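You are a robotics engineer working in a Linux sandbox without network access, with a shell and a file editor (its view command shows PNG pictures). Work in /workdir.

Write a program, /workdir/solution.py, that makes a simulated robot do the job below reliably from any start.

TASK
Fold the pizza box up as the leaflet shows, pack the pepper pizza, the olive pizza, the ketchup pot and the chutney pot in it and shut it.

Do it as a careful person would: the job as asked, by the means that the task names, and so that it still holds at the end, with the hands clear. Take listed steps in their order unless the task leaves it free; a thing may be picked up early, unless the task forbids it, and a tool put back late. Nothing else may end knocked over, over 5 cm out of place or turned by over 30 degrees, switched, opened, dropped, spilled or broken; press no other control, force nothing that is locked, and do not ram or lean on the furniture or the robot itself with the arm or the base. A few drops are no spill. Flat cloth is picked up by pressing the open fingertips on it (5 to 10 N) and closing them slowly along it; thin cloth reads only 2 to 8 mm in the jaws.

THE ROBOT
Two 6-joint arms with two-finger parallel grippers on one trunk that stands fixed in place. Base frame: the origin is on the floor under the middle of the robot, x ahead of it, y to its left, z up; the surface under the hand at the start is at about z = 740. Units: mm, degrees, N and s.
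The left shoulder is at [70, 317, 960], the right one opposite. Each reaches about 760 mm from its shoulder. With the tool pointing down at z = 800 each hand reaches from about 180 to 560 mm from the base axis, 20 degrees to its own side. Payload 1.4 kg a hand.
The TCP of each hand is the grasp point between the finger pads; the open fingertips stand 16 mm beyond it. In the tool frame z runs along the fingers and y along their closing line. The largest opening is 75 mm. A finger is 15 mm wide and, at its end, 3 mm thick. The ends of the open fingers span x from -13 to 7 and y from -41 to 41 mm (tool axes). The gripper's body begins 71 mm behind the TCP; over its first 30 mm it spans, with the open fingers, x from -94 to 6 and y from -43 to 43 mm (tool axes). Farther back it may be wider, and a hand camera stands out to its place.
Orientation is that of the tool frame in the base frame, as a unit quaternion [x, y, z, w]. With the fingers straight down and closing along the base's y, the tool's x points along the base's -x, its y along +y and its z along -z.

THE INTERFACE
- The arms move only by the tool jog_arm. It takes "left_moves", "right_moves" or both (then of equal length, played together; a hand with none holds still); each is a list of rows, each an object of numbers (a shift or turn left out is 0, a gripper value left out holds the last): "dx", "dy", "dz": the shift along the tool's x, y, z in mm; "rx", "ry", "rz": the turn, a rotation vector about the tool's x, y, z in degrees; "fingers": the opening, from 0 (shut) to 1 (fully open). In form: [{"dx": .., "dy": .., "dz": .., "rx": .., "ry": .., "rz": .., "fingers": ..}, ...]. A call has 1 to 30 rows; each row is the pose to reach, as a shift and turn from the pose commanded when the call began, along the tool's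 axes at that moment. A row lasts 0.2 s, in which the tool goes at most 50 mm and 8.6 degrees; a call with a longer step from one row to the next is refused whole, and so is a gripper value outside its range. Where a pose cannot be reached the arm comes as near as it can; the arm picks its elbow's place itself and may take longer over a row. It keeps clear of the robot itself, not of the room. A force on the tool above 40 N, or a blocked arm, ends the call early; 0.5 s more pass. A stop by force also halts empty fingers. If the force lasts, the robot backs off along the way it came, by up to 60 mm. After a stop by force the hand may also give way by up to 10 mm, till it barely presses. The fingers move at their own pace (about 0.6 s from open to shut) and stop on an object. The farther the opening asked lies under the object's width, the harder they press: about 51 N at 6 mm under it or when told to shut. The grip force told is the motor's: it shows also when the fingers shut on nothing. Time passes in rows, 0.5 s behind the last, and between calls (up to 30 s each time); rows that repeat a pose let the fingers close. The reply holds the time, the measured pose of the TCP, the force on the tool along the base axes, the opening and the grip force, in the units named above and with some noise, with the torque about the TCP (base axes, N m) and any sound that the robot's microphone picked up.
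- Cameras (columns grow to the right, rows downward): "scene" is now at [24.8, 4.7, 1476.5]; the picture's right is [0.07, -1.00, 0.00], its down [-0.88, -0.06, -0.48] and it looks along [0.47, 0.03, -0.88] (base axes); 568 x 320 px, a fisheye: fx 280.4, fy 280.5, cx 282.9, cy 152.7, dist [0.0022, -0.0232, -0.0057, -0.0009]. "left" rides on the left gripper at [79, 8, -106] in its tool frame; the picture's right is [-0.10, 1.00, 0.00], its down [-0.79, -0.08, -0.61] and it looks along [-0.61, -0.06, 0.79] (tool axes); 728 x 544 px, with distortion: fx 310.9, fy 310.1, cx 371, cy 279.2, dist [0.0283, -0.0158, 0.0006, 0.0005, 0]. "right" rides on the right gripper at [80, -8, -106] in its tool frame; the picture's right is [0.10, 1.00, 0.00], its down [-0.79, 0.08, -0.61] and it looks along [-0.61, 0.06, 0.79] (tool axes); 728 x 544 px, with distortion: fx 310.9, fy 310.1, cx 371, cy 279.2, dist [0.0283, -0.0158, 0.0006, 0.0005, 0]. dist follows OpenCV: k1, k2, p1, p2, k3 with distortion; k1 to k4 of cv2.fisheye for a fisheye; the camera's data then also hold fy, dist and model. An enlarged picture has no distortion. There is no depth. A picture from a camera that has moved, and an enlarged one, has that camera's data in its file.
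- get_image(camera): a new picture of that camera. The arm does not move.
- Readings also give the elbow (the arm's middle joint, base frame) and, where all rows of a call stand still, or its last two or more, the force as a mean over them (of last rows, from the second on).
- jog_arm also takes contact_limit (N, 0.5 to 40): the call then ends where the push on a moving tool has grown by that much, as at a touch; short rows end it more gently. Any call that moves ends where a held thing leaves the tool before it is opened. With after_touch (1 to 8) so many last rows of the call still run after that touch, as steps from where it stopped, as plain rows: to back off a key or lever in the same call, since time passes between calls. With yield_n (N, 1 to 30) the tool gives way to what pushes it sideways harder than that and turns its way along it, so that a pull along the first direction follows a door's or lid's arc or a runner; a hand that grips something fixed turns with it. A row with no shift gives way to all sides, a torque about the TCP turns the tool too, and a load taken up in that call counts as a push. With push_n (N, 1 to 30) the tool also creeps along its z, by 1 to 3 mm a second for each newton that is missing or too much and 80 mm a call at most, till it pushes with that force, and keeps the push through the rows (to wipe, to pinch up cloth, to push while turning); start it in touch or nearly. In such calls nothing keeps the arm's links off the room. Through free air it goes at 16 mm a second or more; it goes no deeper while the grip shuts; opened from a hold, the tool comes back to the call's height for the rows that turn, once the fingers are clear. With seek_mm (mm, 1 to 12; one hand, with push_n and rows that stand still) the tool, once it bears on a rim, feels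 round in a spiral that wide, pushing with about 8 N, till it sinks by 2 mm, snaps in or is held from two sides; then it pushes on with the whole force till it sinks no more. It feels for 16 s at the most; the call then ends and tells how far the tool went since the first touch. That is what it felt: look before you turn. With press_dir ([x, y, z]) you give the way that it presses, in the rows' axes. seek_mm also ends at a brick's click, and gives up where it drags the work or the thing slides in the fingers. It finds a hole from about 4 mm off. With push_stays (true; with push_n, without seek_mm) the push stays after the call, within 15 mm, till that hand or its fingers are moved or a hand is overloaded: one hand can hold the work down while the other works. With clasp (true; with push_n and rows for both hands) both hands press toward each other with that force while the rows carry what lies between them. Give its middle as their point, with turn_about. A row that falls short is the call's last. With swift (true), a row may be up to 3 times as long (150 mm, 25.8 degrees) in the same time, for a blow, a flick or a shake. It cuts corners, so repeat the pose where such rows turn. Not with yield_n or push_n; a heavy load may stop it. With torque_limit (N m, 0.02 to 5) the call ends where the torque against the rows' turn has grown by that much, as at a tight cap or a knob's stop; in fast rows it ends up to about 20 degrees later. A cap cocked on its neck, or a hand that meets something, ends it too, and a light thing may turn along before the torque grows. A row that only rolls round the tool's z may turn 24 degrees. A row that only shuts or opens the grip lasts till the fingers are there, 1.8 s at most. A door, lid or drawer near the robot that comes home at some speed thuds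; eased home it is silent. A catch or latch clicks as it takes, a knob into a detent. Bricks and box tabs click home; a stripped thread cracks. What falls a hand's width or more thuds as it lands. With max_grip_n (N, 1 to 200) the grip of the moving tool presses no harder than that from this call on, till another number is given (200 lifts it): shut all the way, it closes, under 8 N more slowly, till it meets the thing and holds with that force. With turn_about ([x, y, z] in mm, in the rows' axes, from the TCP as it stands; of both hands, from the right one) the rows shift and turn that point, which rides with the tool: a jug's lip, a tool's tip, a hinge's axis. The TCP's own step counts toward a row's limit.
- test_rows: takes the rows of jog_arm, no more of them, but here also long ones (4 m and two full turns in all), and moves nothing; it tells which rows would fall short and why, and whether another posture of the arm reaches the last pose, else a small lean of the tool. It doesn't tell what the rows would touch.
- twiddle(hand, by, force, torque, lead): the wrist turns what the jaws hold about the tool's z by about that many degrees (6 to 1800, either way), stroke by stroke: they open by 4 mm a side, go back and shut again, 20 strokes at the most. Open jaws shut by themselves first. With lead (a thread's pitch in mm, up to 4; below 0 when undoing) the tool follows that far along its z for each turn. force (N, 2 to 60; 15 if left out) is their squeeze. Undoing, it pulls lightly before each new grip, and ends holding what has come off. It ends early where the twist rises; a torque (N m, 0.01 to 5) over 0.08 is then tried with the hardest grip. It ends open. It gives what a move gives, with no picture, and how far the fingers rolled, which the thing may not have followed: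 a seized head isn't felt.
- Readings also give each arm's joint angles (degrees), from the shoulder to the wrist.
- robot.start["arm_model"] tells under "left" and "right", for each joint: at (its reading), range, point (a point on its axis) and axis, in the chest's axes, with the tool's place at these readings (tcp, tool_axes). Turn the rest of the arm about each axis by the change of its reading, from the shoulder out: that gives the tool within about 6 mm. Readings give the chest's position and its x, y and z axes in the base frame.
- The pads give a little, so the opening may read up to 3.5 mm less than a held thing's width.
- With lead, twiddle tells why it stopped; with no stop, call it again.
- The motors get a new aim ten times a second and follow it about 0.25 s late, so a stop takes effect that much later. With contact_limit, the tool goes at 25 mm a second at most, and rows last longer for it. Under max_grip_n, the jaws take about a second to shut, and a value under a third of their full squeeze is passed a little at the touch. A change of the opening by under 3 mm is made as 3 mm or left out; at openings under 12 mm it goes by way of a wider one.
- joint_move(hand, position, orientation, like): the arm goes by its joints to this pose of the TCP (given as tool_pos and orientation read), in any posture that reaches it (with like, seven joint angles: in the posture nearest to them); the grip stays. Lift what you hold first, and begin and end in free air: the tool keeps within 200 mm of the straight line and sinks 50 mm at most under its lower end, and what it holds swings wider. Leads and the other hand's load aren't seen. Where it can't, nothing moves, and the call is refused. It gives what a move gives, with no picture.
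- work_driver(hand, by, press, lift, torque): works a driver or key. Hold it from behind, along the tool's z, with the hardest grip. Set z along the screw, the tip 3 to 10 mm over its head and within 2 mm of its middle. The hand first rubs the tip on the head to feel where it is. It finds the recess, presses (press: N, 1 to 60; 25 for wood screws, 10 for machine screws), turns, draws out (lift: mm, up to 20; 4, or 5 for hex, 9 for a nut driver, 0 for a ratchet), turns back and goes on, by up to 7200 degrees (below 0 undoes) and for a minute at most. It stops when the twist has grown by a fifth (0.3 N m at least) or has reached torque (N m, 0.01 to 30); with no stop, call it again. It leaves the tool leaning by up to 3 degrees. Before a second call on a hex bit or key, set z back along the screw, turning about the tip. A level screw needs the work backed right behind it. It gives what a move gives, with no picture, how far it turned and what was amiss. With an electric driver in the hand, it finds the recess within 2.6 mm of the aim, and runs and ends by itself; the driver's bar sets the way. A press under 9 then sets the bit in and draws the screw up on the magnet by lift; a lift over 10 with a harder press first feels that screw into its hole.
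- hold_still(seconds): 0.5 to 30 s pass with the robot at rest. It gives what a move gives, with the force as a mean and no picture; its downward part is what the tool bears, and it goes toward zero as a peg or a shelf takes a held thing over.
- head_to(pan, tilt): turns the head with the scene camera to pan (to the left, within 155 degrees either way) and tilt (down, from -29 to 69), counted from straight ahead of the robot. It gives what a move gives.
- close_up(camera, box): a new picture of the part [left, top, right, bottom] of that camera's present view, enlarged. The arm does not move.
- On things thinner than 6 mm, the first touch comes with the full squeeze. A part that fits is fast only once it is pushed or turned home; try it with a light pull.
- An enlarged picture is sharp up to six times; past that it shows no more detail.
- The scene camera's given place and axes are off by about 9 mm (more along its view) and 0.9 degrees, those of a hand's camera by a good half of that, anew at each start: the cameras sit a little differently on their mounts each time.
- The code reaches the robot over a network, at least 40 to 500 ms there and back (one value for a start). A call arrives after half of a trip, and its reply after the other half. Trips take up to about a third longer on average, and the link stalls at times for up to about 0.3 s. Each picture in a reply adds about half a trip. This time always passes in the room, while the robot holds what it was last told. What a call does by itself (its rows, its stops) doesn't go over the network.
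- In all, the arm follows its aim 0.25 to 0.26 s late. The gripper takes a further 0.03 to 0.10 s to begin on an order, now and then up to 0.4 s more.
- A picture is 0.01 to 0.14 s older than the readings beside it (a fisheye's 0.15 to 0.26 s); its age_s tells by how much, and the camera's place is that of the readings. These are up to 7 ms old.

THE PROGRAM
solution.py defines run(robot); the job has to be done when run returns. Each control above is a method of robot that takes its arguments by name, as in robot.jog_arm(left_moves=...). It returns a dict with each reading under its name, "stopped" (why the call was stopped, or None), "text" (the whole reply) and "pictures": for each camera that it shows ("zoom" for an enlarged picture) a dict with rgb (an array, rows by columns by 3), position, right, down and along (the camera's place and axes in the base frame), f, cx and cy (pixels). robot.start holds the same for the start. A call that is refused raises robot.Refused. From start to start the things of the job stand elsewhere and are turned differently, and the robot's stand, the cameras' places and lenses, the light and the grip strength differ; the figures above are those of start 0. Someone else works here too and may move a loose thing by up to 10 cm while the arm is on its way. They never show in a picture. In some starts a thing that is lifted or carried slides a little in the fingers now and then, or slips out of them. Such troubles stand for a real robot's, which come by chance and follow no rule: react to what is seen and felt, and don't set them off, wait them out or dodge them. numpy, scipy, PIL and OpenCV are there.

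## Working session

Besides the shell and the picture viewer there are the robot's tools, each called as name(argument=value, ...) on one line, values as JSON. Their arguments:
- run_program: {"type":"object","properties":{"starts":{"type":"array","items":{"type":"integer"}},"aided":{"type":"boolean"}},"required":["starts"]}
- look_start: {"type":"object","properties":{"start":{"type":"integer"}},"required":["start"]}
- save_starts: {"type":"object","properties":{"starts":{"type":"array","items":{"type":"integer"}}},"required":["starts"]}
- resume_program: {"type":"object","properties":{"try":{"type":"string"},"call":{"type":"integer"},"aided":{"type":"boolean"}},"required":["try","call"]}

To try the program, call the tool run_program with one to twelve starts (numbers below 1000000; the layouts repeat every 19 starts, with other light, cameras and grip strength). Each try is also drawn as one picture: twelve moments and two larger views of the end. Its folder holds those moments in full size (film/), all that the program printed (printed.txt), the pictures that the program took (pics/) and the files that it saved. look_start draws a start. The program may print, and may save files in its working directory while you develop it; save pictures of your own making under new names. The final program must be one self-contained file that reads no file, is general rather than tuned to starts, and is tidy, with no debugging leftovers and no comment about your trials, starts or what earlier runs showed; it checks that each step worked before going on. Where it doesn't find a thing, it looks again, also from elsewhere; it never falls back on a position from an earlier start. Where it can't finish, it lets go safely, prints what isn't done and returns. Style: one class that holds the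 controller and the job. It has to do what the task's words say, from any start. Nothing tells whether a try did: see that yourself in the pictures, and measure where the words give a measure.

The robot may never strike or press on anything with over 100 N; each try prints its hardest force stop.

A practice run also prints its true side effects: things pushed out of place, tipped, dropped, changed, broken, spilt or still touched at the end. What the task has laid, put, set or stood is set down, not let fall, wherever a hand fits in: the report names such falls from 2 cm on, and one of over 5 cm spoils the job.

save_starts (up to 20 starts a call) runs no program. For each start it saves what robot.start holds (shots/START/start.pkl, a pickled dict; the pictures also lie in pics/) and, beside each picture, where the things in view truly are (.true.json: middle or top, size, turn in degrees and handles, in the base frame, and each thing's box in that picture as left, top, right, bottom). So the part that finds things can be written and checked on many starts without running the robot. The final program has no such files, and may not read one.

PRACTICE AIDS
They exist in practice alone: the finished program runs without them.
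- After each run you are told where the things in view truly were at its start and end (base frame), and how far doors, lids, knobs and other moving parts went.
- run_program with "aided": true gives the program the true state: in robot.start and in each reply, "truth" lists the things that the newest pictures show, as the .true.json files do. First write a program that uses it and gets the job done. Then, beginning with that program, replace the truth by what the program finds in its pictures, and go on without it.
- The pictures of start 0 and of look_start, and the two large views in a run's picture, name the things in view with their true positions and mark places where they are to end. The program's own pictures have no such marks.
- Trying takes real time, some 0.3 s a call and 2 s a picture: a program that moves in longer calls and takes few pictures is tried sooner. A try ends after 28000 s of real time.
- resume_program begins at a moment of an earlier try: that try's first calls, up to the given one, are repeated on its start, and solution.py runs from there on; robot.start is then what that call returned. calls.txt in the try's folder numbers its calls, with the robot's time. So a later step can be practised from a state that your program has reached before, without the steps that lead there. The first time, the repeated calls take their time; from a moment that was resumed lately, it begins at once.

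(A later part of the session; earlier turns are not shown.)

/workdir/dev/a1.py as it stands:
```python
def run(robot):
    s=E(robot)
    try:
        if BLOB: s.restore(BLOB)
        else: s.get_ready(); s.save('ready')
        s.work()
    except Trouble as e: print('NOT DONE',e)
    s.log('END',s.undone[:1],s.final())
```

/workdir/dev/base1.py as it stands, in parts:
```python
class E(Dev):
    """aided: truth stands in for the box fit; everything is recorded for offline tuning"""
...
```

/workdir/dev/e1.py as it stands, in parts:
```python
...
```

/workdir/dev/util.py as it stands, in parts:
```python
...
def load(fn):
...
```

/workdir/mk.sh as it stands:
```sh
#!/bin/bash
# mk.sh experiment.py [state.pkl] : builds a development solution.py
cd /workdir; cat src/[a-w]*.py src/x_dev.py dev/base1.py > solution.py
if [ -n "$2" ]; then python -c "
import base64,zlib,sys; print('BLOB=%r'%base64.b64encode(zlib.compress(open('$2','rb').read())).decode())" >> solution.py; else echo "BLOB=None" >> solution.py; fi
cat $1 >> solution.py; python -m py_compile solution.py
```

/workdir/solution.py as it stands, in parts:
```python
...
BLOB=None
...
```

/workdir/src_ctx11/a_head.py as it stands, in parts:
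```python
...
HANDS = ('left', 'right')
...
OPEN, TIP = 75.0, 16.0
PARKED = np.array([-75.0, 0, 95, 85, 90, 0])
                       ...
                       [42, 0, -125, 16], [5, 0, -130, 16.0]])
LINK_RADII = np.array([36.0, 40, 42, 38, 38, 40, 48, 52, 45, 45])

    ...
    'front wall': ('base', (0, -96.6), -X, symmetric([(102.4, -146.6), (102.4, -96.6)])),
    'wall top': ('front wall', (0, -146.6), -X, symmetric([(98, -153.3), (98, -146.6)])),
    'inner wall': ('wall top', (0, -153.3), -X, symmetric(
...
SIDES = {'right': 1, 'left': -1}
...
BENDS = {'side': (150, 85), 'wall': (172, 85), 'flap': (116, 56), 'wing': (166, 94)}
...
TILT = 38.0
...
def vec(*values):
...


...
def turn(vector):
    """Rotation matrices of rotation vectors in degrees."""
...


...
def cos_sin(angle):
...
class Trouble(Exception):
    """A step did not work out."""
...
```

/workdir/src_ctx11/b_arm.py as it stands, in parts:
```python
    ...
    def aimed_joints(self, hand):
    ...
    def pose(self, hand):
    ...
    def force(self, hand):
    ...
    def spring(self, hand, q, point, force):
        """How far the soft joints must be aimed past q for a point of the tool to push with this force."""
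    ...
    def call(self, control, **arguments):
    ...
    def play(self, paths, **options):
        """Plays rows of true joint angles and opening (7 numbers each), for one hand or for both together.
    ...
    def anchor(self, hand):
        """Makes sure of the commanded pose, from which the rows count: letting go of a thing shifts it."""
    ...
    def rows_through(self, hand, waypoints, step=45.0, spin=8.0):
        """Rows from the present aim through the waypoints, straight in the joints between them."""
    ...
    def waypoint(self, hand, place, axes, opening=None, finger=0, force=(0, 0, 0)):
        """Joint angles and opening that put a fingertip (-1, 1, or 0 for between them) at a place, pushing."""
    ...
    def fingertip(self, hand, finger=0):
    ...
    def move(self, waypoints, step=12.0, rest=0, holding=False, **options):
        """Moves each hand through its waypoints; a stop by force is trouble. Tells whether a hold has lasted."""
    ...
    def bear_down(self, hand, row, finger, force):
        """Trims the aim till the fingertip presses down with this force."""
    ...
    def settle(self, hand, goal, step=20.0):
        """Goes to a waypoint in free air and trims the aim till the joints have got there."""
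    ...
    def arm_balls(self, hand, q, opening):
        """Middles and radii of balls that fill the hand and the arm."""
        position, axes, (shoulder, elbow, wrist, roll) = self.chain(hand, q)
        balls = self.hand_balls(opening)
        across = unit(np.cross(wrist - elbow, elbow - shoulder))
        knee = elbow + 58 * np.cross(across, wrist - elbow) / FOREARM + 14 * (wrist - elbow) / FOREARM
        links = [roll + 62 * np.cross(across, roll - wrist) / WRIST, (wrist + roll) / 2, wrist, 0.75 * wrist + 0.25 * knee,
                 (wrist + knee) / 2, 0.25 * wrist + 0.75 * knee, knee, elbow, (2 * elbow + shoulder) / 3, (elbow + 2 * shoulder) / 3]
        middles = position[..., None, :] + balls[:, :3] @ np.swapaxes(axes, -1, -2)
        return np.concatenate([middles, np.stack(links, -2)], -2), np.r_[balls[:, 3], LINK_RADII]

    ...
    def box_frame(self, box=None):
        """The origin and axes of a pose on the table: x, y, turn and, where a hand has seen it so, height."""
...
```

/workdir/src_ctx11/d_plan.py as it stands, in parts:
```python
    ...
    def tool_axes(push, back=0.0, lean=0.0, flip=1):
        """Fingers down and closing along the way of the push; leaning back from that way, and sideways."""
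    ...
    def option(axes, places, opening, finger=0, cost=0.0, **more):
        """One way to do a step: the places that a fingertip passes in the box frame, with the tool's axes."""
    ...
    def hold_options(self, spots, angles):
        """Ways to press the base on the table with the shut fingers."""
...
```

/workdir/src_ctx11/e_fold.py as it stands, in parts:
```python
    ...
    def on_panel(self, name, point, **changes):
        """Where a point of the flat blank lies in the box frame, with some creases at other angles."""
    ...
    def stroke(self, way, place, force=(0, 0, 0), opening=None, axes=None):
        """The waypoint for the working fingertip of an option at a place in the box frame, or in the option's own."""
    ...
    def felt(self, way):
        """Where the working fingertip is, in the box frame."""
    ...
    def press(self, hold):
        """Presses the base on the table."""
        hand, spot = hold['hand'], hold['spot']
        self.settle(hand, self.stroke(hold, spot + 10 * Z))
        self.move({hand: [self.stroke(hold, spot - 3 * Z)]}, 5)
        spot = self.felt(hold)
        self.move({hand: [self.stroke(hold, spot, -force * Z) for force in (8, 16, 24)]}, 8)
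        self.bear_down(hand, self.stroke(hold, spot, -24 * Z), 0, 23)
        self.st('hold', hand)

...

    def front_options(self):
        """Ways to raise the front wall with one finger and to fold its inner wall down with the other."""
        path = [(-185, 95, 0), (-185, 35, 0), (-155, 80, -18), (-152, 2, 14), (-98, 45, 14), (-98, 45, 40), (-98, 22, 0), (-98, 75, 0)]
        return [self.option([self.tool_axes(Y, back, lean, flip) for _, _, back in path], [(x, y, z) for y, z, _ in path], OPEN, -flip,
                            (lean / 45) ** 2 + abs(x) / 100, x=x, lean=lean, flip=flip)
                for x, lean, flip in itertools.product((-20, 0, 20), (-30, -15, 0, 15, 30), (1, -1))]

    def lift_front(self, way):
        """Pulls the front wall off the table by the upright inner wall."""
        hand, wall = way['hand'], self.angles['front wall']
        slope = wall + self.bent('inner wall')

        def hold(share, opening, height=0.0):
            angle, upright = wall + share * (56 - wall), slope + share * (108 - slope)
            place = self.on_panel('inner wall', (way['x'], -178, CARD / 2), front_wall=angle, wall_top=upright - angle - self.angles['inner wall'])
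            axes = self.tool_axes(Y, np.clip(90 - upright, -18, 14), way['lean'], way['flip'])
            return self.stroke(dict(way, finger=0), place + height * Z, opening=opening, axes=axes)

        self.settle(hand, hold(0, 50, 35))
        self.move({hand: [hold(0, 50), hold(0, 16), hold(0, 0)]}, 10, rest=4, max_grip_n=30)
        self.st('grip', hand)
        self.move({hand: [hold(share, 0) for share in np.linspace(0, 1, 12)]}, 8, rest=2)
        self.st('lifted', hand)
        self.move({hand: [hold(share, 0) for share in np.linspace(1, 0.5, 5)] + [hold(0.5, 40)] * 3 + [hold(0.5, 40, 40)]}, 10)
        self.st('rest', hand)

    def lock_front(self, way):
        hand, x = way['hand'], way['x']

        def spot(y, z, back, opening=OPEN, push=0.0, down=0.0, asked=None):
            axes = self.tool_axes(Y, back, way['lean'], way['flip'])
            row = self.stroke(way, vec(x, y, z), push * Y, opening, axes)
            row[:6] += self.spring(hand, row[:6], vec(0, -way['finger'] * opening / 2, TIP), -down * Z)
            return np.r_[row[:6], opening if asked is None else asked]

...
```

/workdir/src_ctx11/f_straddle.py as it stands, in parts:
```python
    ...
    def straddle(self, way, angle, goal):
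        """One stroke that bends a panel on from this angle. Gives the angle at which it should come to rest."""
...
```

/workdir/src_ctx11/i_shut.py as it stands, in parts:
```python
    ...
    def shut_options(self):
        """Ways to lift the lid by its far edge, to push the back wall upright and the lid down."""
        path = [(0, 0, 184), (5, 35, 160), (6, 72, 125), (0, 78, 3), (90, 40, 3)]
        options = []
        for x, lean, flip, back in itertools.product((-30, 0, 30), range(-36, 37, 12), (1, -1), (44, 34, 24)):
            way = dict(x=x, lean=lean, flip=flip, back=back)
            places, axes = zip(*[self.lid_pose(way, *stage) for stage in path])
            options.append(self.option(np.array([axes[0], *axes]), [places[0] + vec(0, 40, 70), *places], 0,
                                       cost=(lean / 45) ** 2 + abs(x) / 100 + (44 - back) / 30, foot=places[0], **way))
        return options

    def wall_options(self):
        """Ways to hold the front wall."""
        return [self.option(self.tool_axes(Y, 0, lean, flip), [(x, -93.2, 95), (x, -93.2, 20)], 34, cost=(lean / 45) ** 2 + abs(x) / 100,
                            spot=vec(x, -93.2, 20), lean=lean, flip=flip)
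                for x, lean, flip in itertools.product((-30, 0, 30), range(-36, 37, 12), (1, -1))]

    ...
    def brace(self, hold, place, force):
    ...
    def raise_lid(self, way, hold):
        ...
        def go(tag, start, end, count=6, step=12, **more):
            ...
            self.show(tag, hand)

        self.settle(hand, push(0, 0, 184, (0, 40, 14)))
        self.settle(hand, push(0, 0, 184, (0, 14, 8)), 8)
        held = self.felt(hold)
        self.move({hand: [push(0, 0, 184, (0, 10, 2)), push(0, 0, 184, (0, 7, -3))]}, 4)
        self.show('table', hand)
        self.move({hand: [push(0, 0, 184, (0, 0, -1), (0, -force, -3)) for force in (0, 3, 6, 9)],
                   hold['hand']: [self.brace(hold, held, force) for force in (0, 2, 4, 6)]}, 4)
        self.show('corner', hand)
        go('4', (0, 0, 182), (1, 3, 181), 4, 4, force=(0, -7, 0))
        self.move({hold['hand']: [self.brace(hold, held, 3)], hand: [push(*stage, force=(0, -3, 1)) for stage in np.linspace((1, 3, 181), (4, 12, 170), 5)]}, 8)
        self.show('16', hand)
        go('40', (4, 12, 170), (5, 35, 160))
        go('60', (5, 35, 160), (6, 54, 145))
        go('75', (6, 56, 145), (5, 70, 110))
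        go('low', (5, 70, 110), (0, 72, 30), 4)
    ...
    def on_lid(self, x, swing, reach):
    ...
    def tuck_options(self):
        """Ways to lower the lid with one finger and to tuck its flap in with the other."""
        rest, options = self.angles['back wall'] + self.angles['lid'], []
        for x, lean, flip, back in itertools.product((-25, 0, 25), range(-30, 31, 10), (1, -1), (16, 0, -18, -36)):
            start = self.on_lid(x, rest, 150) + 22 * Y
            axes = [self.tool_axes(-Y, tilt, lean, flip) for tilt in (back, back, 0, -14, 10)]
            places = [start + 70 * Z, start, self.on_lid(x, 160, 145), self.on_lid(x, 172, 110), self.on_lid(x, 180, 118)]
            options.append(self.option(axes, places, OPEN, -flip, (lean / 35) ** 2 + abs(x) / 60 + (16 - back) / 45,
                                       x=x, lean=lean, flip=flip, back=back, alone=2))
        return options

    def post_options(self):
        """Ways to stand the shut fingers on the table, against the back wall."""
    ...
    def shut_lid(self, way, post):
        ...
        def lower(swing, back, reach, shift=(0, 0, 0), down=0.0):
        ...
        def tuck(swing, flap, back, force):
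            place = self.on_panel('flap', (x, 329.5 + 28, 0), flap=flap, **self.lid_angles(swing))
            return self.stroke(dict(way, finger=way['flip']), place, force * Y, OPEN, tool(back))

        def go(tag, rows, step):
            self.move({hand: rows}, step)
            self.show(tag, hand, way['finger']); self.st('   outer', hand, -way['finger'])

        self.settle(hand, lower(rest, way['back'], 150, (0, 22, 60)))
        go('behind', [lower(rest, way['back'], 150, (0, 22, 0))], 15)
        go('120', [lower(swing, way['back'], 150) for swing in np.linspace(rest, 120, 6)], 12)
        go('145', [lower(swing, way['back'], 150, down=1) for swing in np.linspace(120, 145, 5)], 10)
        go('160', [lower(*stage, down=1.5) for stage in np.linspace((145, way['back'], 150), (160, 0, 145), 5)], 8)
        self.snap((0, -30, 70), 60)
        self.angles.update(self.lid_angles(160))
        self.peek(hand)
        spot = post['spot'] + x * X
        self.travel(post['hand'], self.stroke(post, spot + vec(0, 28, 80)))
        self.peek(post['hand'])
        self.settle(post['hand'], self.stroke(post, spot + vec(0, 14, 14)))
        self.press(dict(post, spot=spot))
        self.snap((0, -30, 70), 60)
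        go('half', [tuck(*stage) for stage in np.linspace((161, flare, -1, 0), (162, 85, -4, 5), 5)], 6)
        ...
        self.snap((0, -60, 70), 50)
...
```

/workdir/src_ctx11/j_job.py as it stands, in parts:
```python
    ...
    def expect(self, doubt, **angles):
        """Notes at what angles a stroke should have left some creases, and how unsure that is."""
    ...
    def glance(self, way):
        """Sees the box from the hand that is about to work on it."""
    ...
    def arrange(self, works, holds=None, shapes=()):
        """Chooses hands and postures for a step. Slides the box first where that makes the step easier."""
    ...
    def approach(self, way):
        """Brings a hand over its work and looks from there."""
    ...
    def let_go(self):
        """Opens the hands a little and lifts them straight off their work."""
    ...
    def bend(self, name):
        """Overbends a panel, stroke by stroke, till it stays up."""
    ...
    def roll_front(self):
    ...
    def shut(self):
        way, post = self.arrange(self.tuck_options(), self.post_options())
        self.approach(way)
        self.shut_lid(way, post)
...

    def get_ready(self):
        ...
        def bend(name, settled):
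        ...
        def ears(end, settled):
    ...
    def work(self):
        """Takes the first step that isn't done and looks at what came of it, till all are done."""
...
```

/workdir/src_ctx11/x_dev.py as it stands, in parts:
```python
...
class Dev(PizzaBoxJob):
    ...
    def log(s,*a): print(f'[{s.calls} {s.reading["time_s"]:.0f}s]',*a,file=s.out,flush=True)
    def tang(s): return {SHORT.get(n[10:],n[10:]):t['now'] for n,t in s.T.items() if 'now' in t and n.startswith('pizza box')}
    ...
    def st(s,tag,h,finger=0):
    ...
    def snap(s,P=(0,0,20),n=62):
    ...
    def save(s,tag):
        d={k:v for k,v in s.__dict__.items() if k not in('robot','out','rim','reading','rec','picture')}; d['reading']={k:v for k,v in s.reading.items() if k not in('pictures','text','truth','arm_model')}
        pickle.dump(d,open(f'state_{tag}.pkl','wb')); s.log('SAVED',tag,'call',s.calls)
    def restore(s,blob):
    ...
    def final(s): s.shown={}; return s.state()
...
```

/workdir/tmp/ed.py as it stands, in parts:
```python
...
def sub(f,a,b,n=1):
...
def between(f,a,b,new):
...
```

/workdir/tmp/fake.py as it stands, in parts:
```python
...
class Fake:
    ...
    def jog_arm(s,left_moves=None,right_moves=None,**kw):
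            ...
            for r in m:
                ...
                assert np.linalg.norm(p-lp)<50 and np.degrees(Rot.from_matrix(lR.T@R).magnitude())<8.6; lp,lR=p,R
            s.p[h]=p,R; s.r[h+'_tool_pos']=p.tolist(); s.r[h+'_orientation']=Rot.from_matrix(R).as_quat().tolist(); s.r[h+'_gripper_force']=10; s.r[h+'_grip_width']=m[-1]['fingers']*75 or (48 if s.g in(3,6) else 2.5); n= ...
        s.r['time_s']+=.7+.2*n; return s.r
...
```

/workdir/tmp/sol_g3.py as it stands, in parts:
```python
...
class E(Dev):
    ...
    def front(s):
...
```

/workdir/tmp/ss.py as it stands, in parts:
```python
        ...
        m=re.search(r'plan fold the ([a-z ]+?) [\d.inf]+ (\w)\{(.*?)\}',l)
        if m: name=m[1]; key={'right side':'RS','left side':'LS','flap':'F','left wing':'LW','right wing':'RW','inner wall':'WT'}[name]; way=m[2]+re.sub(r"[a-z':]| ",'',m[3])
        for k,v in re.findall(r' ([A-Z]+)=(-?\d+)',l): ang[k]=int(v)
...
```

```bash
cd /workdir; cat tmp/ed.py
cd tmp; python - <<'E'
from ed import *
between('e','    def front_options','    def lock_front','''    def front_options(self):
        """Ways to raise the front wall with one finger and to fold its inner wall over with the other."""
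        path = [(-215, 70, 30), (-199, 0, 30), (-122, 76, 34), (-190, 25, 40), (-110, 76, 40), (-98, 36, 23), (-98, 12, 0), (-98, 75, 0)]
        return [self.option([self.tool_axes(Y, back, lean, flip) for _, _, back in path], [(x, y, z) for y, z, _ in path], OPEN, -flip,
                            (lean / 35) ** 2 + abs(x) / 100, x=x, lean=lean, flip=flip)
                for x, lean, flip in itertools.product((-20, 0, 20), (-26, -13, 0, 13, 26), (1, -1))]

    def lift_front(self, way):
        """Hooks the free edge of the flat inner wall and swings it up, with the front wall, about the front wall's crease."""
        hand, axes = way['hand'], self.tool_axes(Y, 30, way['lean'], way['flip'])
        low = 5 * abs(cos_sin(way['lean'])[1])

        def hook(angle, radius, push=0.0, lift=0.0, height=0.0):
            c, s = cos_sin(angle)
            place = vec(way['x'], -96.6 - radius * c, radius * s + low + height)
            return self.stroke(way, place, (0, push * c + lift * s, lift * c - push * s), axes=axes)

        self.settle(hand, hook(0, 114, height=8))
        self.move({hand: [hook(0, 111, height=-2)]}, 4)
        self.st('table', hand, way['finger'])
        ground = self.felt(way)[2] - low
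        self.move({hand: [hook(0, 102.7, push, height=ground - 0.5) for push in (0, 4, 8, 11)]}, 4)
        self.st('edge', hand, way['finger'])
        for stages in (((0, 102.7, 11, 0), (10, 102, 8, 3)), ((10, 102, 8, 3), (35, 98, 4, 3)), ((35, 98, 4, 3), (76, 82, 1, 2))):
            self.move({hand: [hook(*stage) for stage in np.linspace(*stages, 7)[1:]]}, 8)
            self.st(f'lift {stages[1][0]}', hand, way['finger'])
        self.move({hand: [hook(angle, radius) for angle, radius in ((60, 84), (45, 86), (28, 90), (26, 130), (50, 150))]}, 14)
        self.st('rest', hand, way['finger'])

''')
between('e','    def lock_front','''        self.heard = \'\'''','''    def lock_front(self, way):
        """Pushes the front wall upright and folds the inner wall over the ears. Tells whether the tabs clicked home."""
        hand, x = way['hand'], way['x']
        bent = self.angles['wall top'] + self.angles['inner wall']

        def spot(y, z, back, opening=OPEN, push=0.0, load=(0, 0, 0), asked=None):
            """The rear fingertip at a place and pushing, the front one bearing a load."""
            row = self.stroke(way, vec(x, y, z), push * Y, opening, self.tool_axes(Y, back, way['lean'], way['flip']))
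            row[:6] += self.spring(hand, row[:6], vec(0, -way['finger'] * opening / 2, TIP), self.box_frame()[1] @ vec(*load))
            return np.r_[row[:6], opening if asked is None else asked]

        def behind(angle):
            _, y, z = self.on_panel('front wall', (0, -152, -1), front_wall=angle)
            height = min(z - 4, 16)
            return spot(y + height * 0.25, min(z - height + max(angle - 70, 0) / 2, 45), 14, push=2 + angle / 30)

        def under(angle, height=0.0):
            _, y, z = self.on_panel('inner wall', (0, -183, -2), front_wall=angle)
            return spot(y - 11, z - 9 + height, 40, 14)

        def over(slope, back, radius, gap, force):
            c, s = cos_sin(slope)
            top = 6.7 * vec(*cos_sin(max(slope, 0)))
            ahead, z = 1.5 + top[0] + radius * c - 1.5 * s, 52 + top[1] + radius * s + 1.5 * c
            gap = gap if bent < 56 else 0
            opening = (ahead + gap) / cos_sin(back)[0]
            return spot(-98.1 - gap, z - opening * cos_sin(back)[1], back, opening, 4 * (gap == 0), (0, force * max(s, 0), -force * c))

        wall = self.angles['front wall']
        if bent < 56:
            _, y, z = self.on_panel('inner wall', (0, -199.3, 0))
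            self.move({hand: [spot(min(y, -150) - 45, height, 40, 14) for height in (z + 30, z - 25)]}, 20)
            self.settle(hand, under(max(wall - 16, 12)))
            self.move({hand: [under(angle) for angle in np.linspace(wall - 10, 90, 12)]}, 8)
            self.st('wall', hand, -way['finger'])
        else:
            _, y, z = self.on_panel('front wall', (0, -152, -1))
            self.move({hand: [spot(y - 12, 100, 14)]}, 20)
            self.settle(hand, spot(y - 12, z + 15, 14))
            self.move({hand: [spot(y - 12, max(z - 16, 1), 14)]}, 10)
            self.move({hand: [behind(angle) for angle in np.linspace(wall, 90, 12)]}, 8)
            self.move({hand: [spot(-98.1, 44, back, push=5) for back in (20, 27, 34, 40)]}, 8)
            self.st('tilted', hand, way['finger'])
        stages = [(90, 40, 30, 11, 6), (75, 40, 30, 10, 7), (60, 40, 30, 9, 7), (45, 40, 31, 9, 6), (33, 39, 32, 9, 4), (18, 33, 33, 8, 4),
                  (0, 23, 33, 5, 5), (-20, 15, 33, 0, 6), (-35, 11, 34, 0, 5), (-50, 7, 36, 0, 4), (-60, 3, 39, 0, 3)]
        stages = [stage for stage in stages if stage[0] <= max(95 - bent, 33) and (bent < 56 or stage[0] < 45)]
        for stage in stages:
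            self.move({hand: [over(*stage)]}, 6, rest=1, max_grip_n=200)
            self.st(f'over {stage[0]}', hand, -way['finger'])
            if stage[0] in (45, 0): self.snap((0, -90, 50), 40)
''')
sub('e','spot(-98.1, height, 0, 12, 3, 0, 0)','spot(-98.1, height, 0, 12, 3, asked=0)')
sub('e','spot(-98.1, height, 0, 10, 0, 0, 0)','spot(-98.1, height, 0, 10, asked=0)')
sub('e','spot(-98.1, height - 3, 0, 10, 0, 8, 0)','spot(-98.1, height - 3, 0, 10, 0, -8 * Z, 0)')
sub('e','''    def press(self, hold):
        """Presses the base on the table."""''','''    def press(self, hold, brace=0.0):
        """Presses the base on the table, bracing it against a push from its front."""''')
sub('e','''        self.move({hand: [self.stroke(hold, spot, -force * Z) for force in (8, 16, 24)]}, 8)
        self.bear_down(hand, self.stroke(hold, spot, -24 * Z), 0, 23)''','''        force = vec(0, -brace, -24)
        self.move({hand: [self.stroke(hold, spot, share * force) for share in (0.33, 0.67, 1)]}, 8)
        self.bear_down(hand, self.stroke(hold, spot, force), 0, 23)''')
between('j','    def roll_front','        self.locked = self.lock_front','''    def roll_front(self):
        spots = [(x, y, 0) for x in (-55, 0, 55) for y in (0, 22, 45)]
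        way, hold = self.arrange(self.front_options(), self.hold_options(spots, self.angles))
        self.approach(hold)
        self.press(hold, 5)
        self.approach(way)
        for _ in range(3):
            if self.angles['front wall'] < 15:
                self.lift_front(way)
                self.expect(20, front_wall=30)
                self.expect(6, wall_top=self.angles['wall top'])
                self.glance(way)
        if self.angles['front wall'] < 15:
            raise Trouble('the front wall stays flat')
        self.expect(25, front_wall=self.angles['front wall'], wall_top=self.angles['wall top'], inner_wall=self.angles['inner wall'])
''')
sub('j',"*ears('front', self.locked), bend('inner wall', self.locked), (","*ears('front', self.locked), (")
between('j','    def bent(','    def bend(','')
sub('j',"before = self.bent(name)","before = self.angles[name]")
sub('j',"            way['squeeze'] = self.random.choice([16, 22, 28])\n","")
sub('j','''            rest = self.straddle(way, before, most + 6 * (before > enough - 12))
            creases = ('wall top', name) if name == 'inner wall' else (name,)
            self.expect(25, **{crease: self.angles[crease] + (rest - before) / len(creases) for crease in creases})
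''','''            self.expect(25, **{name: self.straddle(way, before, most + 6 * (before > enough - 12))})
''')
sub('j',"self.bent(name) > BENDS","angles[name] > BENDS")
sub('j',"self.bent('right wing') > 80","self.angles['right wing'] > 80")
sub('a',"{'side': (150, 85), 'wall': (172, 85), 'flap'","{'side': (154, 86), 'flap'")
sub('f','''            if name.endswith('wall') and (lean > 0 or abs(shift + flip * (30 + 0.7 * lean)) > 3):
                continue
''','')
sub('f',"for tilt in (0, 0, 20, TILT, TILT)]","for tilt in (0, 0, 20, TILT + 9 * (name != 'flap'), TILT)]")
sub('f'," + ['wall top', 'front wall'] * name.endswith('wall')","")
between('f',"        if name.endswith('wall'):","        sign = SIDES","")
sub('f',"[way.get('squeeze', 20), 12]","[20, 12]")
sub('f',"pose(foot, tilt, opening, 28, lift, opening - 8)","pose(foot, tilt, opening, 26, lift, opening - 8)")
sub('f',"pose(foot, tilt, opening, 31, 3 *","pose(foot, tilt, opening, 28, 3 *")
sub('f',"np.clip(self.force(hand)[2], 20, 28)","np.clip(self.force(hand)[2], 20, 26)")
between('j','    def let_go','    def bend(','''    def let_go(self):
        """Opens the hands a little and lifts them off their work, setting them more upright on the way."""
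        for hand in HANDS:
            if abs(self.aimed_joints(hand) - PARKED).max() > 8:
                self.trim[hand], tip, axes = np.zeros(6), self.fingertip(hand), self.pose(hand)[1]
                righting = 30 * np.cross(axes[:, 2], -Z)
                opening = min(self.reading[hand + '_grip_width'] + 14, OPEN)
                for heights in ((0,), (0, 0, 0), (15, 40, 70)):
                    points = [self.waypoint(hand, tip + height * Z, turn(righting * height / 70) @ axes, opening) for height in heights]
                    self.play({hand: self.rows_through(hand, points, 20)}, max_grip_n=200)
                    self.anchor(hand)

''')
sub('a',"LINK_RADII = np.array([36.0,","LINK_RADII = np.array([46.0,")
sub('b',"roll + 62 * np.cross","roll + 66 * np.cross")
# lid hook: the holder pushes the box on to the finger
sub('i',"[self.brace(hold, held, force) for force in (0, 2, 4, 6)]}, 4)","[self.brace(hold, held + force * Y, force) for force in (0, 2, 4, 6)]}, 4)")
sub('i',"(44, 34, 24)):","(44, 34)):")
E
cd ..; sed -n '/def shut_lid/,$p' src/i_shut.py | head -5; cat tmp/fake.py | head -60
```

```text
import os; os.chdir('/workdir')
def sub(f,a,b,n=1):
    f=f if '/' in f else [os.path.join('src',x) for x in sorted(os.listdir('src')) if x.startswith(f)][0]
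    s=open(f).read(); assert s.count(a)>=1 and (n==0 or s.count(a)==n),(f,s.count(a),a); open(f,'w').write(s.replace(a,b))
def between(f,a,b,new):
    f=f if '/' in f else [os.path.join('src',x) for x in sorted(os.listdir('src')) if x.startswith(f)][0]
    s=open(f).read(); i=s.index(a); j=s.index(b,i+1) if b else len(s); open(f,'w').write(s[:i]+new+s[j:])
    def shut_lid(self, way, post):
        hand, x, flare = way['hand'], way['x'], self.angles['flap']
        rest = self.angles['back wall'] + self.angles['lid']

        def tool(back):
"""kinematic stand-in for the robot: catches code errors and planning failures. Layouts with survey pictures only."""
import sys,pickle,json,numpy as np,importlib.util,os,glob
from util import load
from scipy.spatial.transform import Rotation as Rot
sp=importlib.util.spec_from_file_location('sol','/workdir/solution.py'); sol=importlib.util.module_from_spec(sp); sp.loader.exec_module(sol)
class Fake:
    Refused=Exception
    def __init__(s,st):
        s.d=[d for d in sorted(glob.glob('/workdir/runs/0[6-9][4-9]_start*')) if int(d.split('start')[1])%19==st][0]
        s.start=pickle.load(open(f'/workdir/shots/{st}/start.pkl','rb')); s.start['truth']=json.load(open(f'/workdir/shots/{st}/pics/000_scene.true.json'))['things']
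        s.r={k:v for k,v in s.start.items() if k not in('pictures','truth')}; s.r['stopped']=None
        s.p={h:(np.array(s.r[h+'_tool_pos']),Rot.from_quat(s.r[h+'_orientation']).as_matrix()) for h in('left','right')}
    def jog_arm(s,left_moves=None,right_moves=None,**kw):
        s.g=kw.get('max_grip_n',getattr(s,'g',0)); s.r=dict(s.r); s.r['heard']='click' if kw.get('max_grip_n')==4 else ''
        for h,m in(('left',left_moves),('right',right_moves)):
            if not m: continue
            assert len(m)<=30; p0,R0=s.p[h]; lp,lR=p0,R0
            for r in m:
                p=p0+R0@[r['dx'],r['dy'],r['dz']]; R=R0@Rot.from_rotvec([r['rx'],r['ry'],r['rz']],degrees=True).as_matrix()
                assert np.linalg.norm(p-lp)<50 and np.degrees(Rot.from_matrix(lR.T@R).magnitude())<8.6; lp,lR=p,R
            s.p[h]=p,R; s.r[h+'_tool_pos']=p.tolist(); s.r[h+'_orientation']=Rot.from_matrix(R).as_quat().tolist(); s.r[h+'_gripper_force']=10; s.r[h+'_grip_width']=m[-1]['fingers']*75 or (48 if s.g in(3,6) else 2.5); n=len(m)
        s.r['time_s']+=.7+.2*n; return s.r
    def get_image(s,camera): return {'pictures':dict(s.start['pictures'],scene=load(sorted(glob.glob(s.d+'/pics/*_scene.png'))[1]))}
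    def close_up(s,**k): return {'pictures':{'zoom':load(s.d+'/pics/014_zoom.png' if '064' in s.d else sorted(glob.glob(s.d+'/pics/*_zoom.png'))[0])}}
    def joint_move(s,hand,position,orientation,**k): s.p[hand]=np.array(position),Rot.from_quat(orientation).as_matrix(); return s.r
    def head_to(s,**k): return s.r
    def hold_still(s,**k): return s.r
def cal(s):
    f=s.find_blank(); s.box=s.tbox(); s.box[2]%=360; o,a=s.box_frame(); s.mounts['scene']=np.r_[o+a@f[1]-f[0]['given'][0],sol.turn_vector(a@f[2]@f[0]['given'][1].T)]; s.survey(); s.zero=(s.box,s.box)
    for n in sol.PLACES: s.things[n]=s.mapped(n)
if __name__=='__main__':
    sol.E.calibrate=cal; sol.E.save=lambda s,t,f=sol.E.save:f(s,t.split('_',1)[-1]); sol.E.st=lambda *a:0
    for st in sys.argv[1:]:
        os.makedirs(f'/workdir/tmp/fk/{st}',exist_ok=True); os.chdir(f'/workdir/tmp/fk/{st}'); os.system('rm -f *.pkl')
        f=Fake(int(st))
        if sol.BLOB:
            import zlib,base64; d=pickle.loads(zlib.decompress(base64.b64decode(sol.BLOB))); f.r=dict(d['reading']); f.p=dict(d['aim'])
        print('==',st,flush=True); so=sys.stdout; sys.stdout=open("out.txt","w"); sol.run(f); sys.stdout=so; os.system("grep -c '] slide' log.txt | tr '\\n' ' '; grep '] plan' log.txt | sed -E 's/.*plan [a-z ]+ ([0-9.inf]+) ([lr]).*/\\1\\2/' | tr '\\n' ' '; grep -o 'cpu [0-9]*$' log.txt | tail -1; tail -1 log.txt | cut -c1-60")
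```

```bash
cd /workdir/tmp; python - <<'E'
from ed import *
sub('i',"start = self.on_lid(x, rest, 150) + 22 * Y","start = self.on_lid(x, rest, 160) + 25 * Y")
sub('i',"self.on_lid(x, 160, 145), self.on_lid(x, 172","self.on_lid(x, 160, 155), self.on_lid(x, 172")
between('i',"        self.settle(hand, lower(rest, way['back'], 150, (0, 22, 60)))","        spot = post['spot']","""        self.settle(hand, lower(rest, way['back'], 160, (0, 25, 50)))
        go('behind', [lower(rest, way['back'], 160, (0, 25, 0))], 15)
        go('120', [lower(swing, way['back'], 160) for swing in np.linspace(rest, 120, 6)], 12)
        go('145', [lower(swing, way['back'], 160, down=1) for swing in np.linspace(120, 145, 5)], 10)
        go('160', [lower(*stage, down=1.5) for stage in np.linspace((145, way['back'], 160), (160, 0, 155), 5)], 8)
        self.snap((0, -30, 70), 60)
        self.expect(3, back_wall=88)
        self.expect(25, lid=70)
        self.expect(10, flap=flare)
        self.glance(way)
        if self.angles['lid'] < 52 or self.reading[hand + '_gripper_force'] > 8:
            self.expect(25, back_wall=50, lid=40)
            raise Trouble('the lid has not come down freely')
""")
sub('j',"way, post = self.arrange(self.tuck_options(), self.post_options())\n        self.approach(way)","way, post = self.arrange(self.tuck_options(), self.post_options(), [self.angles])\n        self.doubts.update({'back wall': 6, 'lid': 6})\n        self.approach(way)")
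E
cd ..; ./mk.sh dev/a1.py; cd tmp; (timeout 550 python fake.py 8 3 12 4 > f1.txt 2>&1 &  timeout 550 python fake.py 9 11 5 15 > f2.txt 2>&1; wait); cat f1.txt f2.txt
```

```text
== 8
8 0.0r 1.12r 0.25l 0.25l 1.95l 3.35r 0.92r 0.92l 0.0r 0.0r 0.0r 1.57l 0.74l 0.34l 0.05l 0.37r 0.86l 0.77l 0.77l 0.77l 0.77l 0.77l cpu 72
[684 1144s] END ['shut the lid']  box[340.  -9. 137.]
== 3
9 0.0r 0.0r 3.59r 0.84r 0.33l 2.23l 1.58r 0.75l 0.02r 0.0r 0.65r 0.74l 0.67l 0.68l 0.44l 0.57r 0.9l 0.9l 0.9l 0.9l 0.9l 0.9l cpu 132
[695 1186s] END ['shut the lid']  box[327. -98. 120.]
== 12
8 0.0r 0.0r 1.4l 0.25l 4.07l 1.2r 0.69l 0.01r 0.0r 0.27r 1.48l 0.66l 1.39l 0.05l 1.74r 1.08l 1.08l 1.08l 1.08l 1.08l 1.08l cpu 199
[657 1108s] END ['shut the lid']  box[360. -79. 134.]
== 4
7 0.0r 0.0r 3.53r 0.35r 0.52l 3.47l 1.42r 0.67l 0.53r 0.06r 1.11r 1.76r 0.31l 0.49l 0.02l 3.93r 1.89l 1.89l 1.89l 1.89l 1.89l 1.89l cpu 264
[676 1153s] END ['shut the lid']  box[ 283. -137.  130.]
== 9
8 0.0r 0.0r 3.74r 1.34r 0.52l 3.05l 1.23r 0.64l 0.27r 0.0r 0.34r 1.72l 0.29l 0.13l 0.01l 0.69r 0.9l 0.9l 0.9l 0.9l 0.9l 0.9l cpu 66
[682 1147s] END ['shut the lid']  box[ 303. -124.  148.]
== 11
8 0.0r 0.73r 3.56r 0.67r 0.52l 2.23l 1.29r 0.93l 0.27r 0.0r 0.44r 0.44l 0.29l 0.04l 0.0l 2.16r 0.9l 0.9l 0.9l 0.9l 0.9l 0.9l cpu 118
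[680 1143s] END ['shut the lid']  box[323. -77. 136.]
== 5
7 0.0r 0.0r 0.37l 0.25l 0.8l 1.5r 0.8l 0.0r 0.28r 0.7r 0.36l 0.3l 0.04l 0.01l 0.08r 0.92l 0.9l 0.9l 0.9l 0.9l 0.9l cpu 176
[648 1097s] END ['shut the lid']  box[396. -22. 149.]
== 15
7 0.0r 0.0r 3.49r 0.52r 0.54l 2.24l 1.14r 0.63l 0.0r 0.0r 0.28r 1.52l 0.67l 0.95l 0.33l 1.1r 1.1l 1.1l 1.1l 1.1l 1.1l 1.1l cpu 228
[671 1129s] END ['shut the lid']  box[ 307. -143.  116.]
```

```bash
cd /workdir; sed -i "s/s.r\[h+'_gripper_force'\]=10;/s.r[h+'_gripper_force']=10*(m[-1]['fingers']<.99);/" tmp/fake.py
cat > dev/u1.py <<'E'
def run(robot):
    s=E(robot); cp=s.checkpoint
    def stop(what):
        cp(what)
        if UNTIL(s,what): raise SystemExit
    try:
        if BLOB: s.restore(BLOB)
        else: s.get_ready(); s.save('ready')
        s.checkpoint=stop; s.work()
    except Trouble as e: print('NOT DONE',e)
    except SystemExit: pass
    s.log('END',s.undone[:1],s.final())
E
sed -i "s/'rec','picture')}/'rec','picture','checkpoint')}/" src/x_dev.py
ls runs/066_start13/state* runs/066_start4/state* runs/066_start18/state* runs/066_start16/state* | grep ear
(cat dev/u1.py; echo "UNTIL=lambda s,w:'lock' in w") > dev/e1.py; ./mk.sh dev/e1.py runs/066_start13/state_255*
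```

```text
runs/066_start13/state_215_turn_in_the_left_front_ear.pkl
runs/066_start13/state_255_turn_in_the_right_front_ear.pkl
runs/066_start16/state_251_turn_in_the_left_front_ear.pkl
runs/066_start16/state_296_turn_in_the_left_front_ear.pkl
runs/066_start16/state_323_turn_in_the_right_front_ear.pkl
runs/066_start18/state_310_turn_in_the_left_front_ear.pkl
runs/066_start18/state_335_turn_in_the_left_front_ear.pkl
runs/066_start18/state_363_turn_in_the_right_front_ear.pkl
runs/066_start4/state_238_turn_in_the_left_front_ear.pkl
runs/066_start4/state_290_turn_in_the_left_front_ear.pkl
runs/066_start4/state_316_turn_in_the_right_front_ear.pkl
```

resume_program(try="066_start13", call=255, aided=true)

```text
start 13: the program ran to its end; ended at 716 s after 83 calls; force stops 0; side effects: none; picture: runs/067_start13/film.png
truly, at the start (base frame, mm): pizza box middle [351.0, -171.0, 741.0], turned 138.0 degrees; pepper pizza middle [541.0, 117.0, 755.0], turned 97.0 degrees; pizza box inside top [349.0, -172.0, 743.0], turned 138.0 degrees; olive pizza middle [625.0, 131.0, 755.0], turned 101.0 degrees; ketchup pot middle [738.0, 112.0, 760.0], turned 99.0 degrees; chutney pot middle [726.0, 187.0, 760.0], turned 99.0 degrees; pizza box right side middle [256.0, -87.0, 741.0], turned to 0.0 degrees (shut 90.0, open 0.0); pizza box front wall middle [431.0, -80.0, 741.0], turned to -0.0 degrees (shut 90.0, open 0.0); pizza box right front ear middle [337.0, 5.0, 741.0], turned to -0.0 degrees (shut 90.0, open 0.0); pizza box back wall middle [270.0, -262.0, 741.0], turned to -0.0 degrees (shut 90.0, open 0.0); pizza box right back ear middle [176.0, -178.0, 741.0], turned to 0.0 degrees (shut 90.0, open 0.0); pizza box wall top middle [450.0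, -58.0, 741.0], turned to -0.0 degrees (shut 90.0, open 0.0); pizza box inner wall middle [469.0, -38.0, 741.0], turned to 0.0 degrees (shut 90.0, open 0.0); pizza box left side middle [445.0, -255.0, 741.0], turned to 0.0 degrees (shut 90.0, open 0.0); pizza box left front ear middle [527.0, -163.0, 741.0], turned to -0.0 degrees (shut 90.0, open 0.0); pizza box left back ear middle [365.0, -345.0, 741.0], turned to 0.0 degrees (shut 90.0, open 0.0)
truly, at the end (base frame, mm): pizza box middle [363.0, -183.0, 741.0], turned 142.0 degrees; pepper pizza middle [540.0, 138.0, 755.0], turned 93.0 degrees; pizza box inside top [361.0, -185.0, 743.0], turned 142.0 degrees; olive pizza middle [625.0, 146.0, 755.0], turned 97.0 degrees; ketchup pot middle [736.0, 118.0, 760.0], turned 95.0 degrees; chutney pot middle [729.0, 193.0, 760.0], turned 95.0 degrees; pizza box lid flap middle [145.0, -458.0, 741.0], turned to 0.0 degrees (shut 90.0, open 0.0); pizza box lid middle [214.0, -370.0, 742.0], turned to -0.0 degrees (shut 90.0, open 0.0); pizza box left lid wing middle [304.0, -445.0, 742.0], turned to 0.0 degrees (shut 90.0, open 0.0); pizza box left back ear middle [373.0, -345.0, 766.0], turned to -12.1 degrees (shut 90.0, open 0.0); pizza box back wall middle [287.0, -279.0, 742.0], turned to 0.0 degrees (shut 90.0, open 0.0); pizza box right back ear middle [201.0, -208.0, 766.0], turned to -18.0 degrees (shut 90.0, open 0.0)
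truly, parts that move: pizza box right side turns from 90 (shut) to 0 (open) degrees: 0 at the start, 0 to 148.8 on the way, 87.5 at the end; pizza box front wall turns from 90 (shut) to 0 (open) degrees: -0 at the start, -0 to 5 on the way, 0 at the end; pizza box right front ear turns from 90 (shut) to 0 (open) degrees: -0 at the start, -36.8 to 143.7 on the way, 85.2 at the end; pizza box back wall turns from 90 (shut) to 0 (open) degrees: -0 at the start, -0.1 to 0.5 on the way, 0 at the end; pizza box right back ear turns from 90 (shut) to 0 (open) degrees: 0 at the start, -36.8 to 0 on the way, -18 at the end; pizza box wall top turns from 90 (shut) to 0 (open) degrees: -0 at the start, -0 to 4 on the way, 0 at the end; pizza box inner wall turns from 90 (shut) to 0 (open) degrees: 0 at the start, 0 to 3.5 on the way, 0.2 at the end; pizza box left side turns from 90 (shut) to 0 (open) degrees: 0 at the start, 0 to 146.6 on the way, 87 at the end
lock the front wall: the front wall stays flat
```

```bash
cd /workdir; tmp/g 067_start13 0 400; ls runs/067_start13/pics | grep png | tail -12 | tr '\n' ' '
```

```text
255 place lock the front wall 4.07 3.58 [364.8 -149.4 140.5] box [384.8 -149.4 133 ]
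255 slide lock the front wall 0.0 8 l{'spot': [102.6, -55.0, 30.9], 'side': 'right'} box [384.8 -149.4 133 ]
265 slid l [102.5 -54.3 31 ] F [-7.6 1.9 -3 ] w 2.4 g 27.1 box[361 -146 141]
269 place lock the front wall inf 3.59 [364.8 -186.4 141 ] box [364.8 -146.4 141 ]
269 slide lock the front wall 0.0 8 l{'spot': [102.6, -55.0, 30.9], 'side': 'right'} box [364.8 -146.4 141 ]
280 slid l [102.5 -54.1 31.7] F [0.3 -1.3 0.4] w 2.4 g 25.9 box[362 -183 142]
284 plan lock the front wall 2.59 l{'x': 20, 'lean': -26, 'flip': -1} r{'spot': [0.0, 45.0, 3.0]} box [365.8 -183.4 142 ]
293 hold r [0.5 47.4 0.2] F [1.9 5.2 20.8] w 0.0 g 28.9 box[362 -183 142]
300 table l [19.6 -206.2 2 ] F [-0.7 -0.6 5.6] w 75.0 g 0.0 box[363 -183 142]
301 edge l [19.5 -195 2.7] F [9.7 -7.7 5.8] w 75.0 g 0.4 box[363 -183 142]
302 lift 10 l [18.9 -195 15 ] F [0.3 -10.8 -4 ] w 75.0 g 0.2 FW=3 WT=3 IW=3 box[363 -183 142]
303 lift 35 l [21.5 -156.7 57.5] F [-0.8 0.5 -4.1] w 75.0 g 0.0 FW=-0 WT=0 IW=0 box[363 -183 142]
304 lift 76 l [23.9 -104.7 78 ] F [1 -1.3 -2.8] w 75.0 g 0.1 box[363 -183 142]
305 rest l [15.3 -189 112.4] F [-0.3 -0.2 -3.2] w 75.0 g 0.0 box[363 -183 142]
312 table l [20.1 -208.7 4 ] F [8 2.2 2.4] w 75.0 g 0.1 box[363 -183 142]
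313 edge l [20.9 -195.9 3.9] F [-2.4 -8.5 -1.2] w 75.0 g 0.4 box[363 -183 142]
314 lift 10 l [20.5 -195.3 19.7] F [-2.1 -7.9 -3.6] w 75.0 g 0.2 FW=5 WT=4 IW=4 box[363 -183 142]
315 lift 35 l [23 -159.8 59.9] F [-0.7 -0.8 -3.8] w 75.0 g 0.2 FW=0 WT=-0 IW=0 box[363 -183 142]
316 lift 76 l [22.7 -110 82.7] F [-3.2 -0.3 -1.8] w 75.0 g 0.0 box[363 -183 142]
317 rest l [18 -194.4 116.6] F [-0.2 -0.2 -3.5] w 75.0 g 0.0 box[363 -183 142]
322 table l [19.5 -208.5 2 ] F [-2.3 -2.3 5.5] w 74.8 g 0.0 box[363 -183 142]
323 edge l [19.7 -196 2.8] F [6.3 -7.9 3.3] w 75.0 g 0.1 box[363 -183 142]
324 lift 10 l [19 -195.8 16.7] F [1.1 -7.9 -3.9] w 75.0 g 0.8 FW=4 WT=3 IW=3 box[363 -183 142]
325 lift 35 l [20.5 -159.7 59.1] F [-8.8 -1.8 -2.7] w 75.0 g 0.0 FW=-0 WT=0 IW=0 box[363 -183 142]
326 lift 76 l [23.2 -108.4 79.3] F [-3.4 -0.7 -2.3] w 75.0 g 0.1 box[363 -183 142]
327 rest l [15.9 -194.4 113.1] F [0.6 -1.3 -3.8] w 75.0 g 0.1 box[363 -183 142]
338 LOOKED lock the front wall RS=88 RFE=85 RBE=-18 LS=87 LFE=78 LBE=-12 box[363 -183 142]
338 END ['lock the front wall'] RS=88 RFE=85 RBE=-18 LS=87 LFE=78 LBE=-12 box[363 -183 142]
296_zoom.png 299_left.png 311_zoom.png 314_left.png 327_zoom.png 330_right.png 340_left.png 350_left.png 363_left.png 373_left.png 384_zoom.png 
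```

```bash
cd /workdir; cat > dev/e2.py <<'E'
def lift_front(self, way):
    hand=way['hand']; low = 5 * abs(cos_sin(way['lean'])[1])
    for back,P in ((30,8),(30,15),(12,8),(12,15),(0,15),(0,8),(-10,12)):
        axes=self.tool_axes(Y, back, way['lean'], way['flip'])
        def hook(angle, radius, push=0.0, lift=0.0, height=0.0):
            c, s = cos_sin(angle)
            place = vec(way['x'], -96.6 - radius * c, radius * s + low + height)
            return self.stroke(way, place, (0, push * c + lift * s, lift * c - push * s), axes=axes)
        self.move({hand:[hook(0,114,height=25)]})
        self.settle(hand, hook(0, 114, height=8))
        self.move({hand: [hook(0, 111, height=-3)]}, 4)
        ground = self.felt(way)[2] - low
        self.move({hand: [hook(0, 102.7, push, height=ground - 1.5) for push in (0, 4, P,P)]}, 6)
        self.st(f'edge b{back} P{P}', hand, way['finger'])
        self.move({hand: [hook(a,102.7,P,3) for a in (5,10,14)]}, 12)
        self.st('up', hand, way['finger']); out=[]
        for i in range(10):
            self.call('hold_still',seconds=0.5); t=self.tang(); out.append(round(t['front wall']+(t['wall top']+t['inner wall'])/2,1))
            if out[-1]<1: break
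        self.log('HOLD',back,P,out)
        self.move({hand: [hook(8,102.7,3,0),hook(3,115)]}, 12)
    raise SystemExit
E.lift_front=lift_front
UNTIL=lambda s,w:'lock' in w
E
cat dev/u1.py dev/e2.py > dev/e1.py; ./mk.sh dev/e1.py runs/066_start12/state_262*
```

```text
(no output)
```

resume_program(try="066_start12", call=262, aided=true)

```text
start 12: the program ran to its end; ended at 704 s after 125 calls; force stops 1, the hardest at 42 N; side effects: none; picture: runs/068_start12/film.png
truly, at the start (base frame, mm): pizza box middle [360.0, -79.0, 741.0], turned 134.0 degrees; pepper pizza middle [713.0, -39.0, 755.0], turned -149.0 degrees; pizza box inside top [359.0, -80.0, 743.0], turned 134.0 degrees; olive pizza middle [666.0, 33.0, 755.0], turned -145.0 degrees; ketchup pot middle [638.0, 144.0, 760.0], turned -147.0 degrees; chutney pot middle [575.0, 102.0, 760.0], turned -147.0 degrees; pizza box back wall middle [273.0, -164.0, 741.0], turned to -0.0 degrees (shut 90.0, open 0.0); pizza box right back ear middle [185.0, -73.0, 741.0], turned to 0.0 degrees (shut 90.0, open 0.0); pizza box right front ear middle [359.0, 97.0, 741.0], turned to -0.0 degrees (shut 90.0, open 0.0); pizza box right side middle [272.0, 12.0, 741.0], turned to 0.0 degrees (shut 90.0, open 0.0); pizza box lid middle [190.0, -246.0, 741.0], turned to 0.0 degrees (shut 90.0, open 0.0); pizza box right lid wing middle [106.0, -165.0, 741.0], turned to 0.0 degrees (shut 90.0, open 0.0); pizza box left back ear middle [362.0, -254.0, 741.0], turned to 0.0 degrees (shut 90.0, open 0.0); pizza box left side middle [449.0, -169.0, 741.0], turned to 0.0 degrees (shut 90.0, open 0.0); pizza box front wall middle [447.0, 6.0, 741.0], turned to -0.0 degrees (shut 90.0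, open 0.0); pizza box wall top middle [467.0, 26.0, 741.0], turned to -0.0 degrees (shut 90.0, open 0.0)
truly, at the end (base frame, mm): pizza box middle [349.0, -8.0, 741.0], turned 161.0 degrees; pepper pizza middle [713.0, -39.0, 755.0], turned -149.0 degrees; pizza box inside top [349.0, -10.0, 743.0], turned 161.0 degrees; olive pizza middle [666.0, 33.0, 755.0], turned -145.0 degrees; ketchup pot middle [639.0, 144.0, 760.0], turned -147.0 degrees; chutney pot middle [575.0, 103.0, 760.0], turned -147.0 degrees; pizza box lid flap middle [233.0, -338.0, 742.0], turned to 0.0 degrees (shut 90.0, open 0.0); pizza box lid middle [270.0, -233.0, 741.0], turned to -0.0 degrees (shut 90.0, open 0.0); pizza box right lid wing middle [159.0, -197.0, 742.0], turned to 0.0 degrees (shut 90.0, open 0.0); box leaflet middle [497.0, -402.0, 873.0], turned -141.0 degrees; pizza box left lid wing middle [379.0, -275.0, 742.0], turned to 0.0 degrees (shut 90.0, open 0.0)
truly, parts that move: pizza box back wall turns from 90 (shut) to 0 (open) degrees: -0 at the start, -0 to 0.4 on the way, -0 at the end; pizza box right back ear turns from 90 (shut) to 0 (open) degrees: 0 at the start, -25.9 to 0 on the way, -11.7 at the end; pizza box right front ear turns from 90 (shut) to 0 (open) degrees: -0 at the start, -26 to 143.5 on the way, 85 at the end; pizza box right side turns from 90 (shut) to 0 (open) degrees: 0 at the start, 0 to 145.4 on the way, 86.4 at the end; pizza box lid turns from 90 (shut) to 0 (open) degrees: 0 at the start, 0 to 0.2 on the way, -0 at the end; pizza box right lid wing turns from 90 (shut) to 0 (open) degrees: 0 at the start, 0 to 0 on the way, 0 at the end; pizza box left back ear turns from 90 (shut) to 0 (open) degrees: 0 at the start, -24.7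 to 0.2 on the way, -11.2 at the end; pizza box left side turns from 90 (shut) to 0 (open) degrees: 0 at the start, 0 to 145 on the way, 86.5 at the end
lock the front wall: the arm was stopped: stopped in row 1 (left hand): the force on the tool passed its limit at 42 N (the readings are from after the stop); the commanded pose is now the measured one
```

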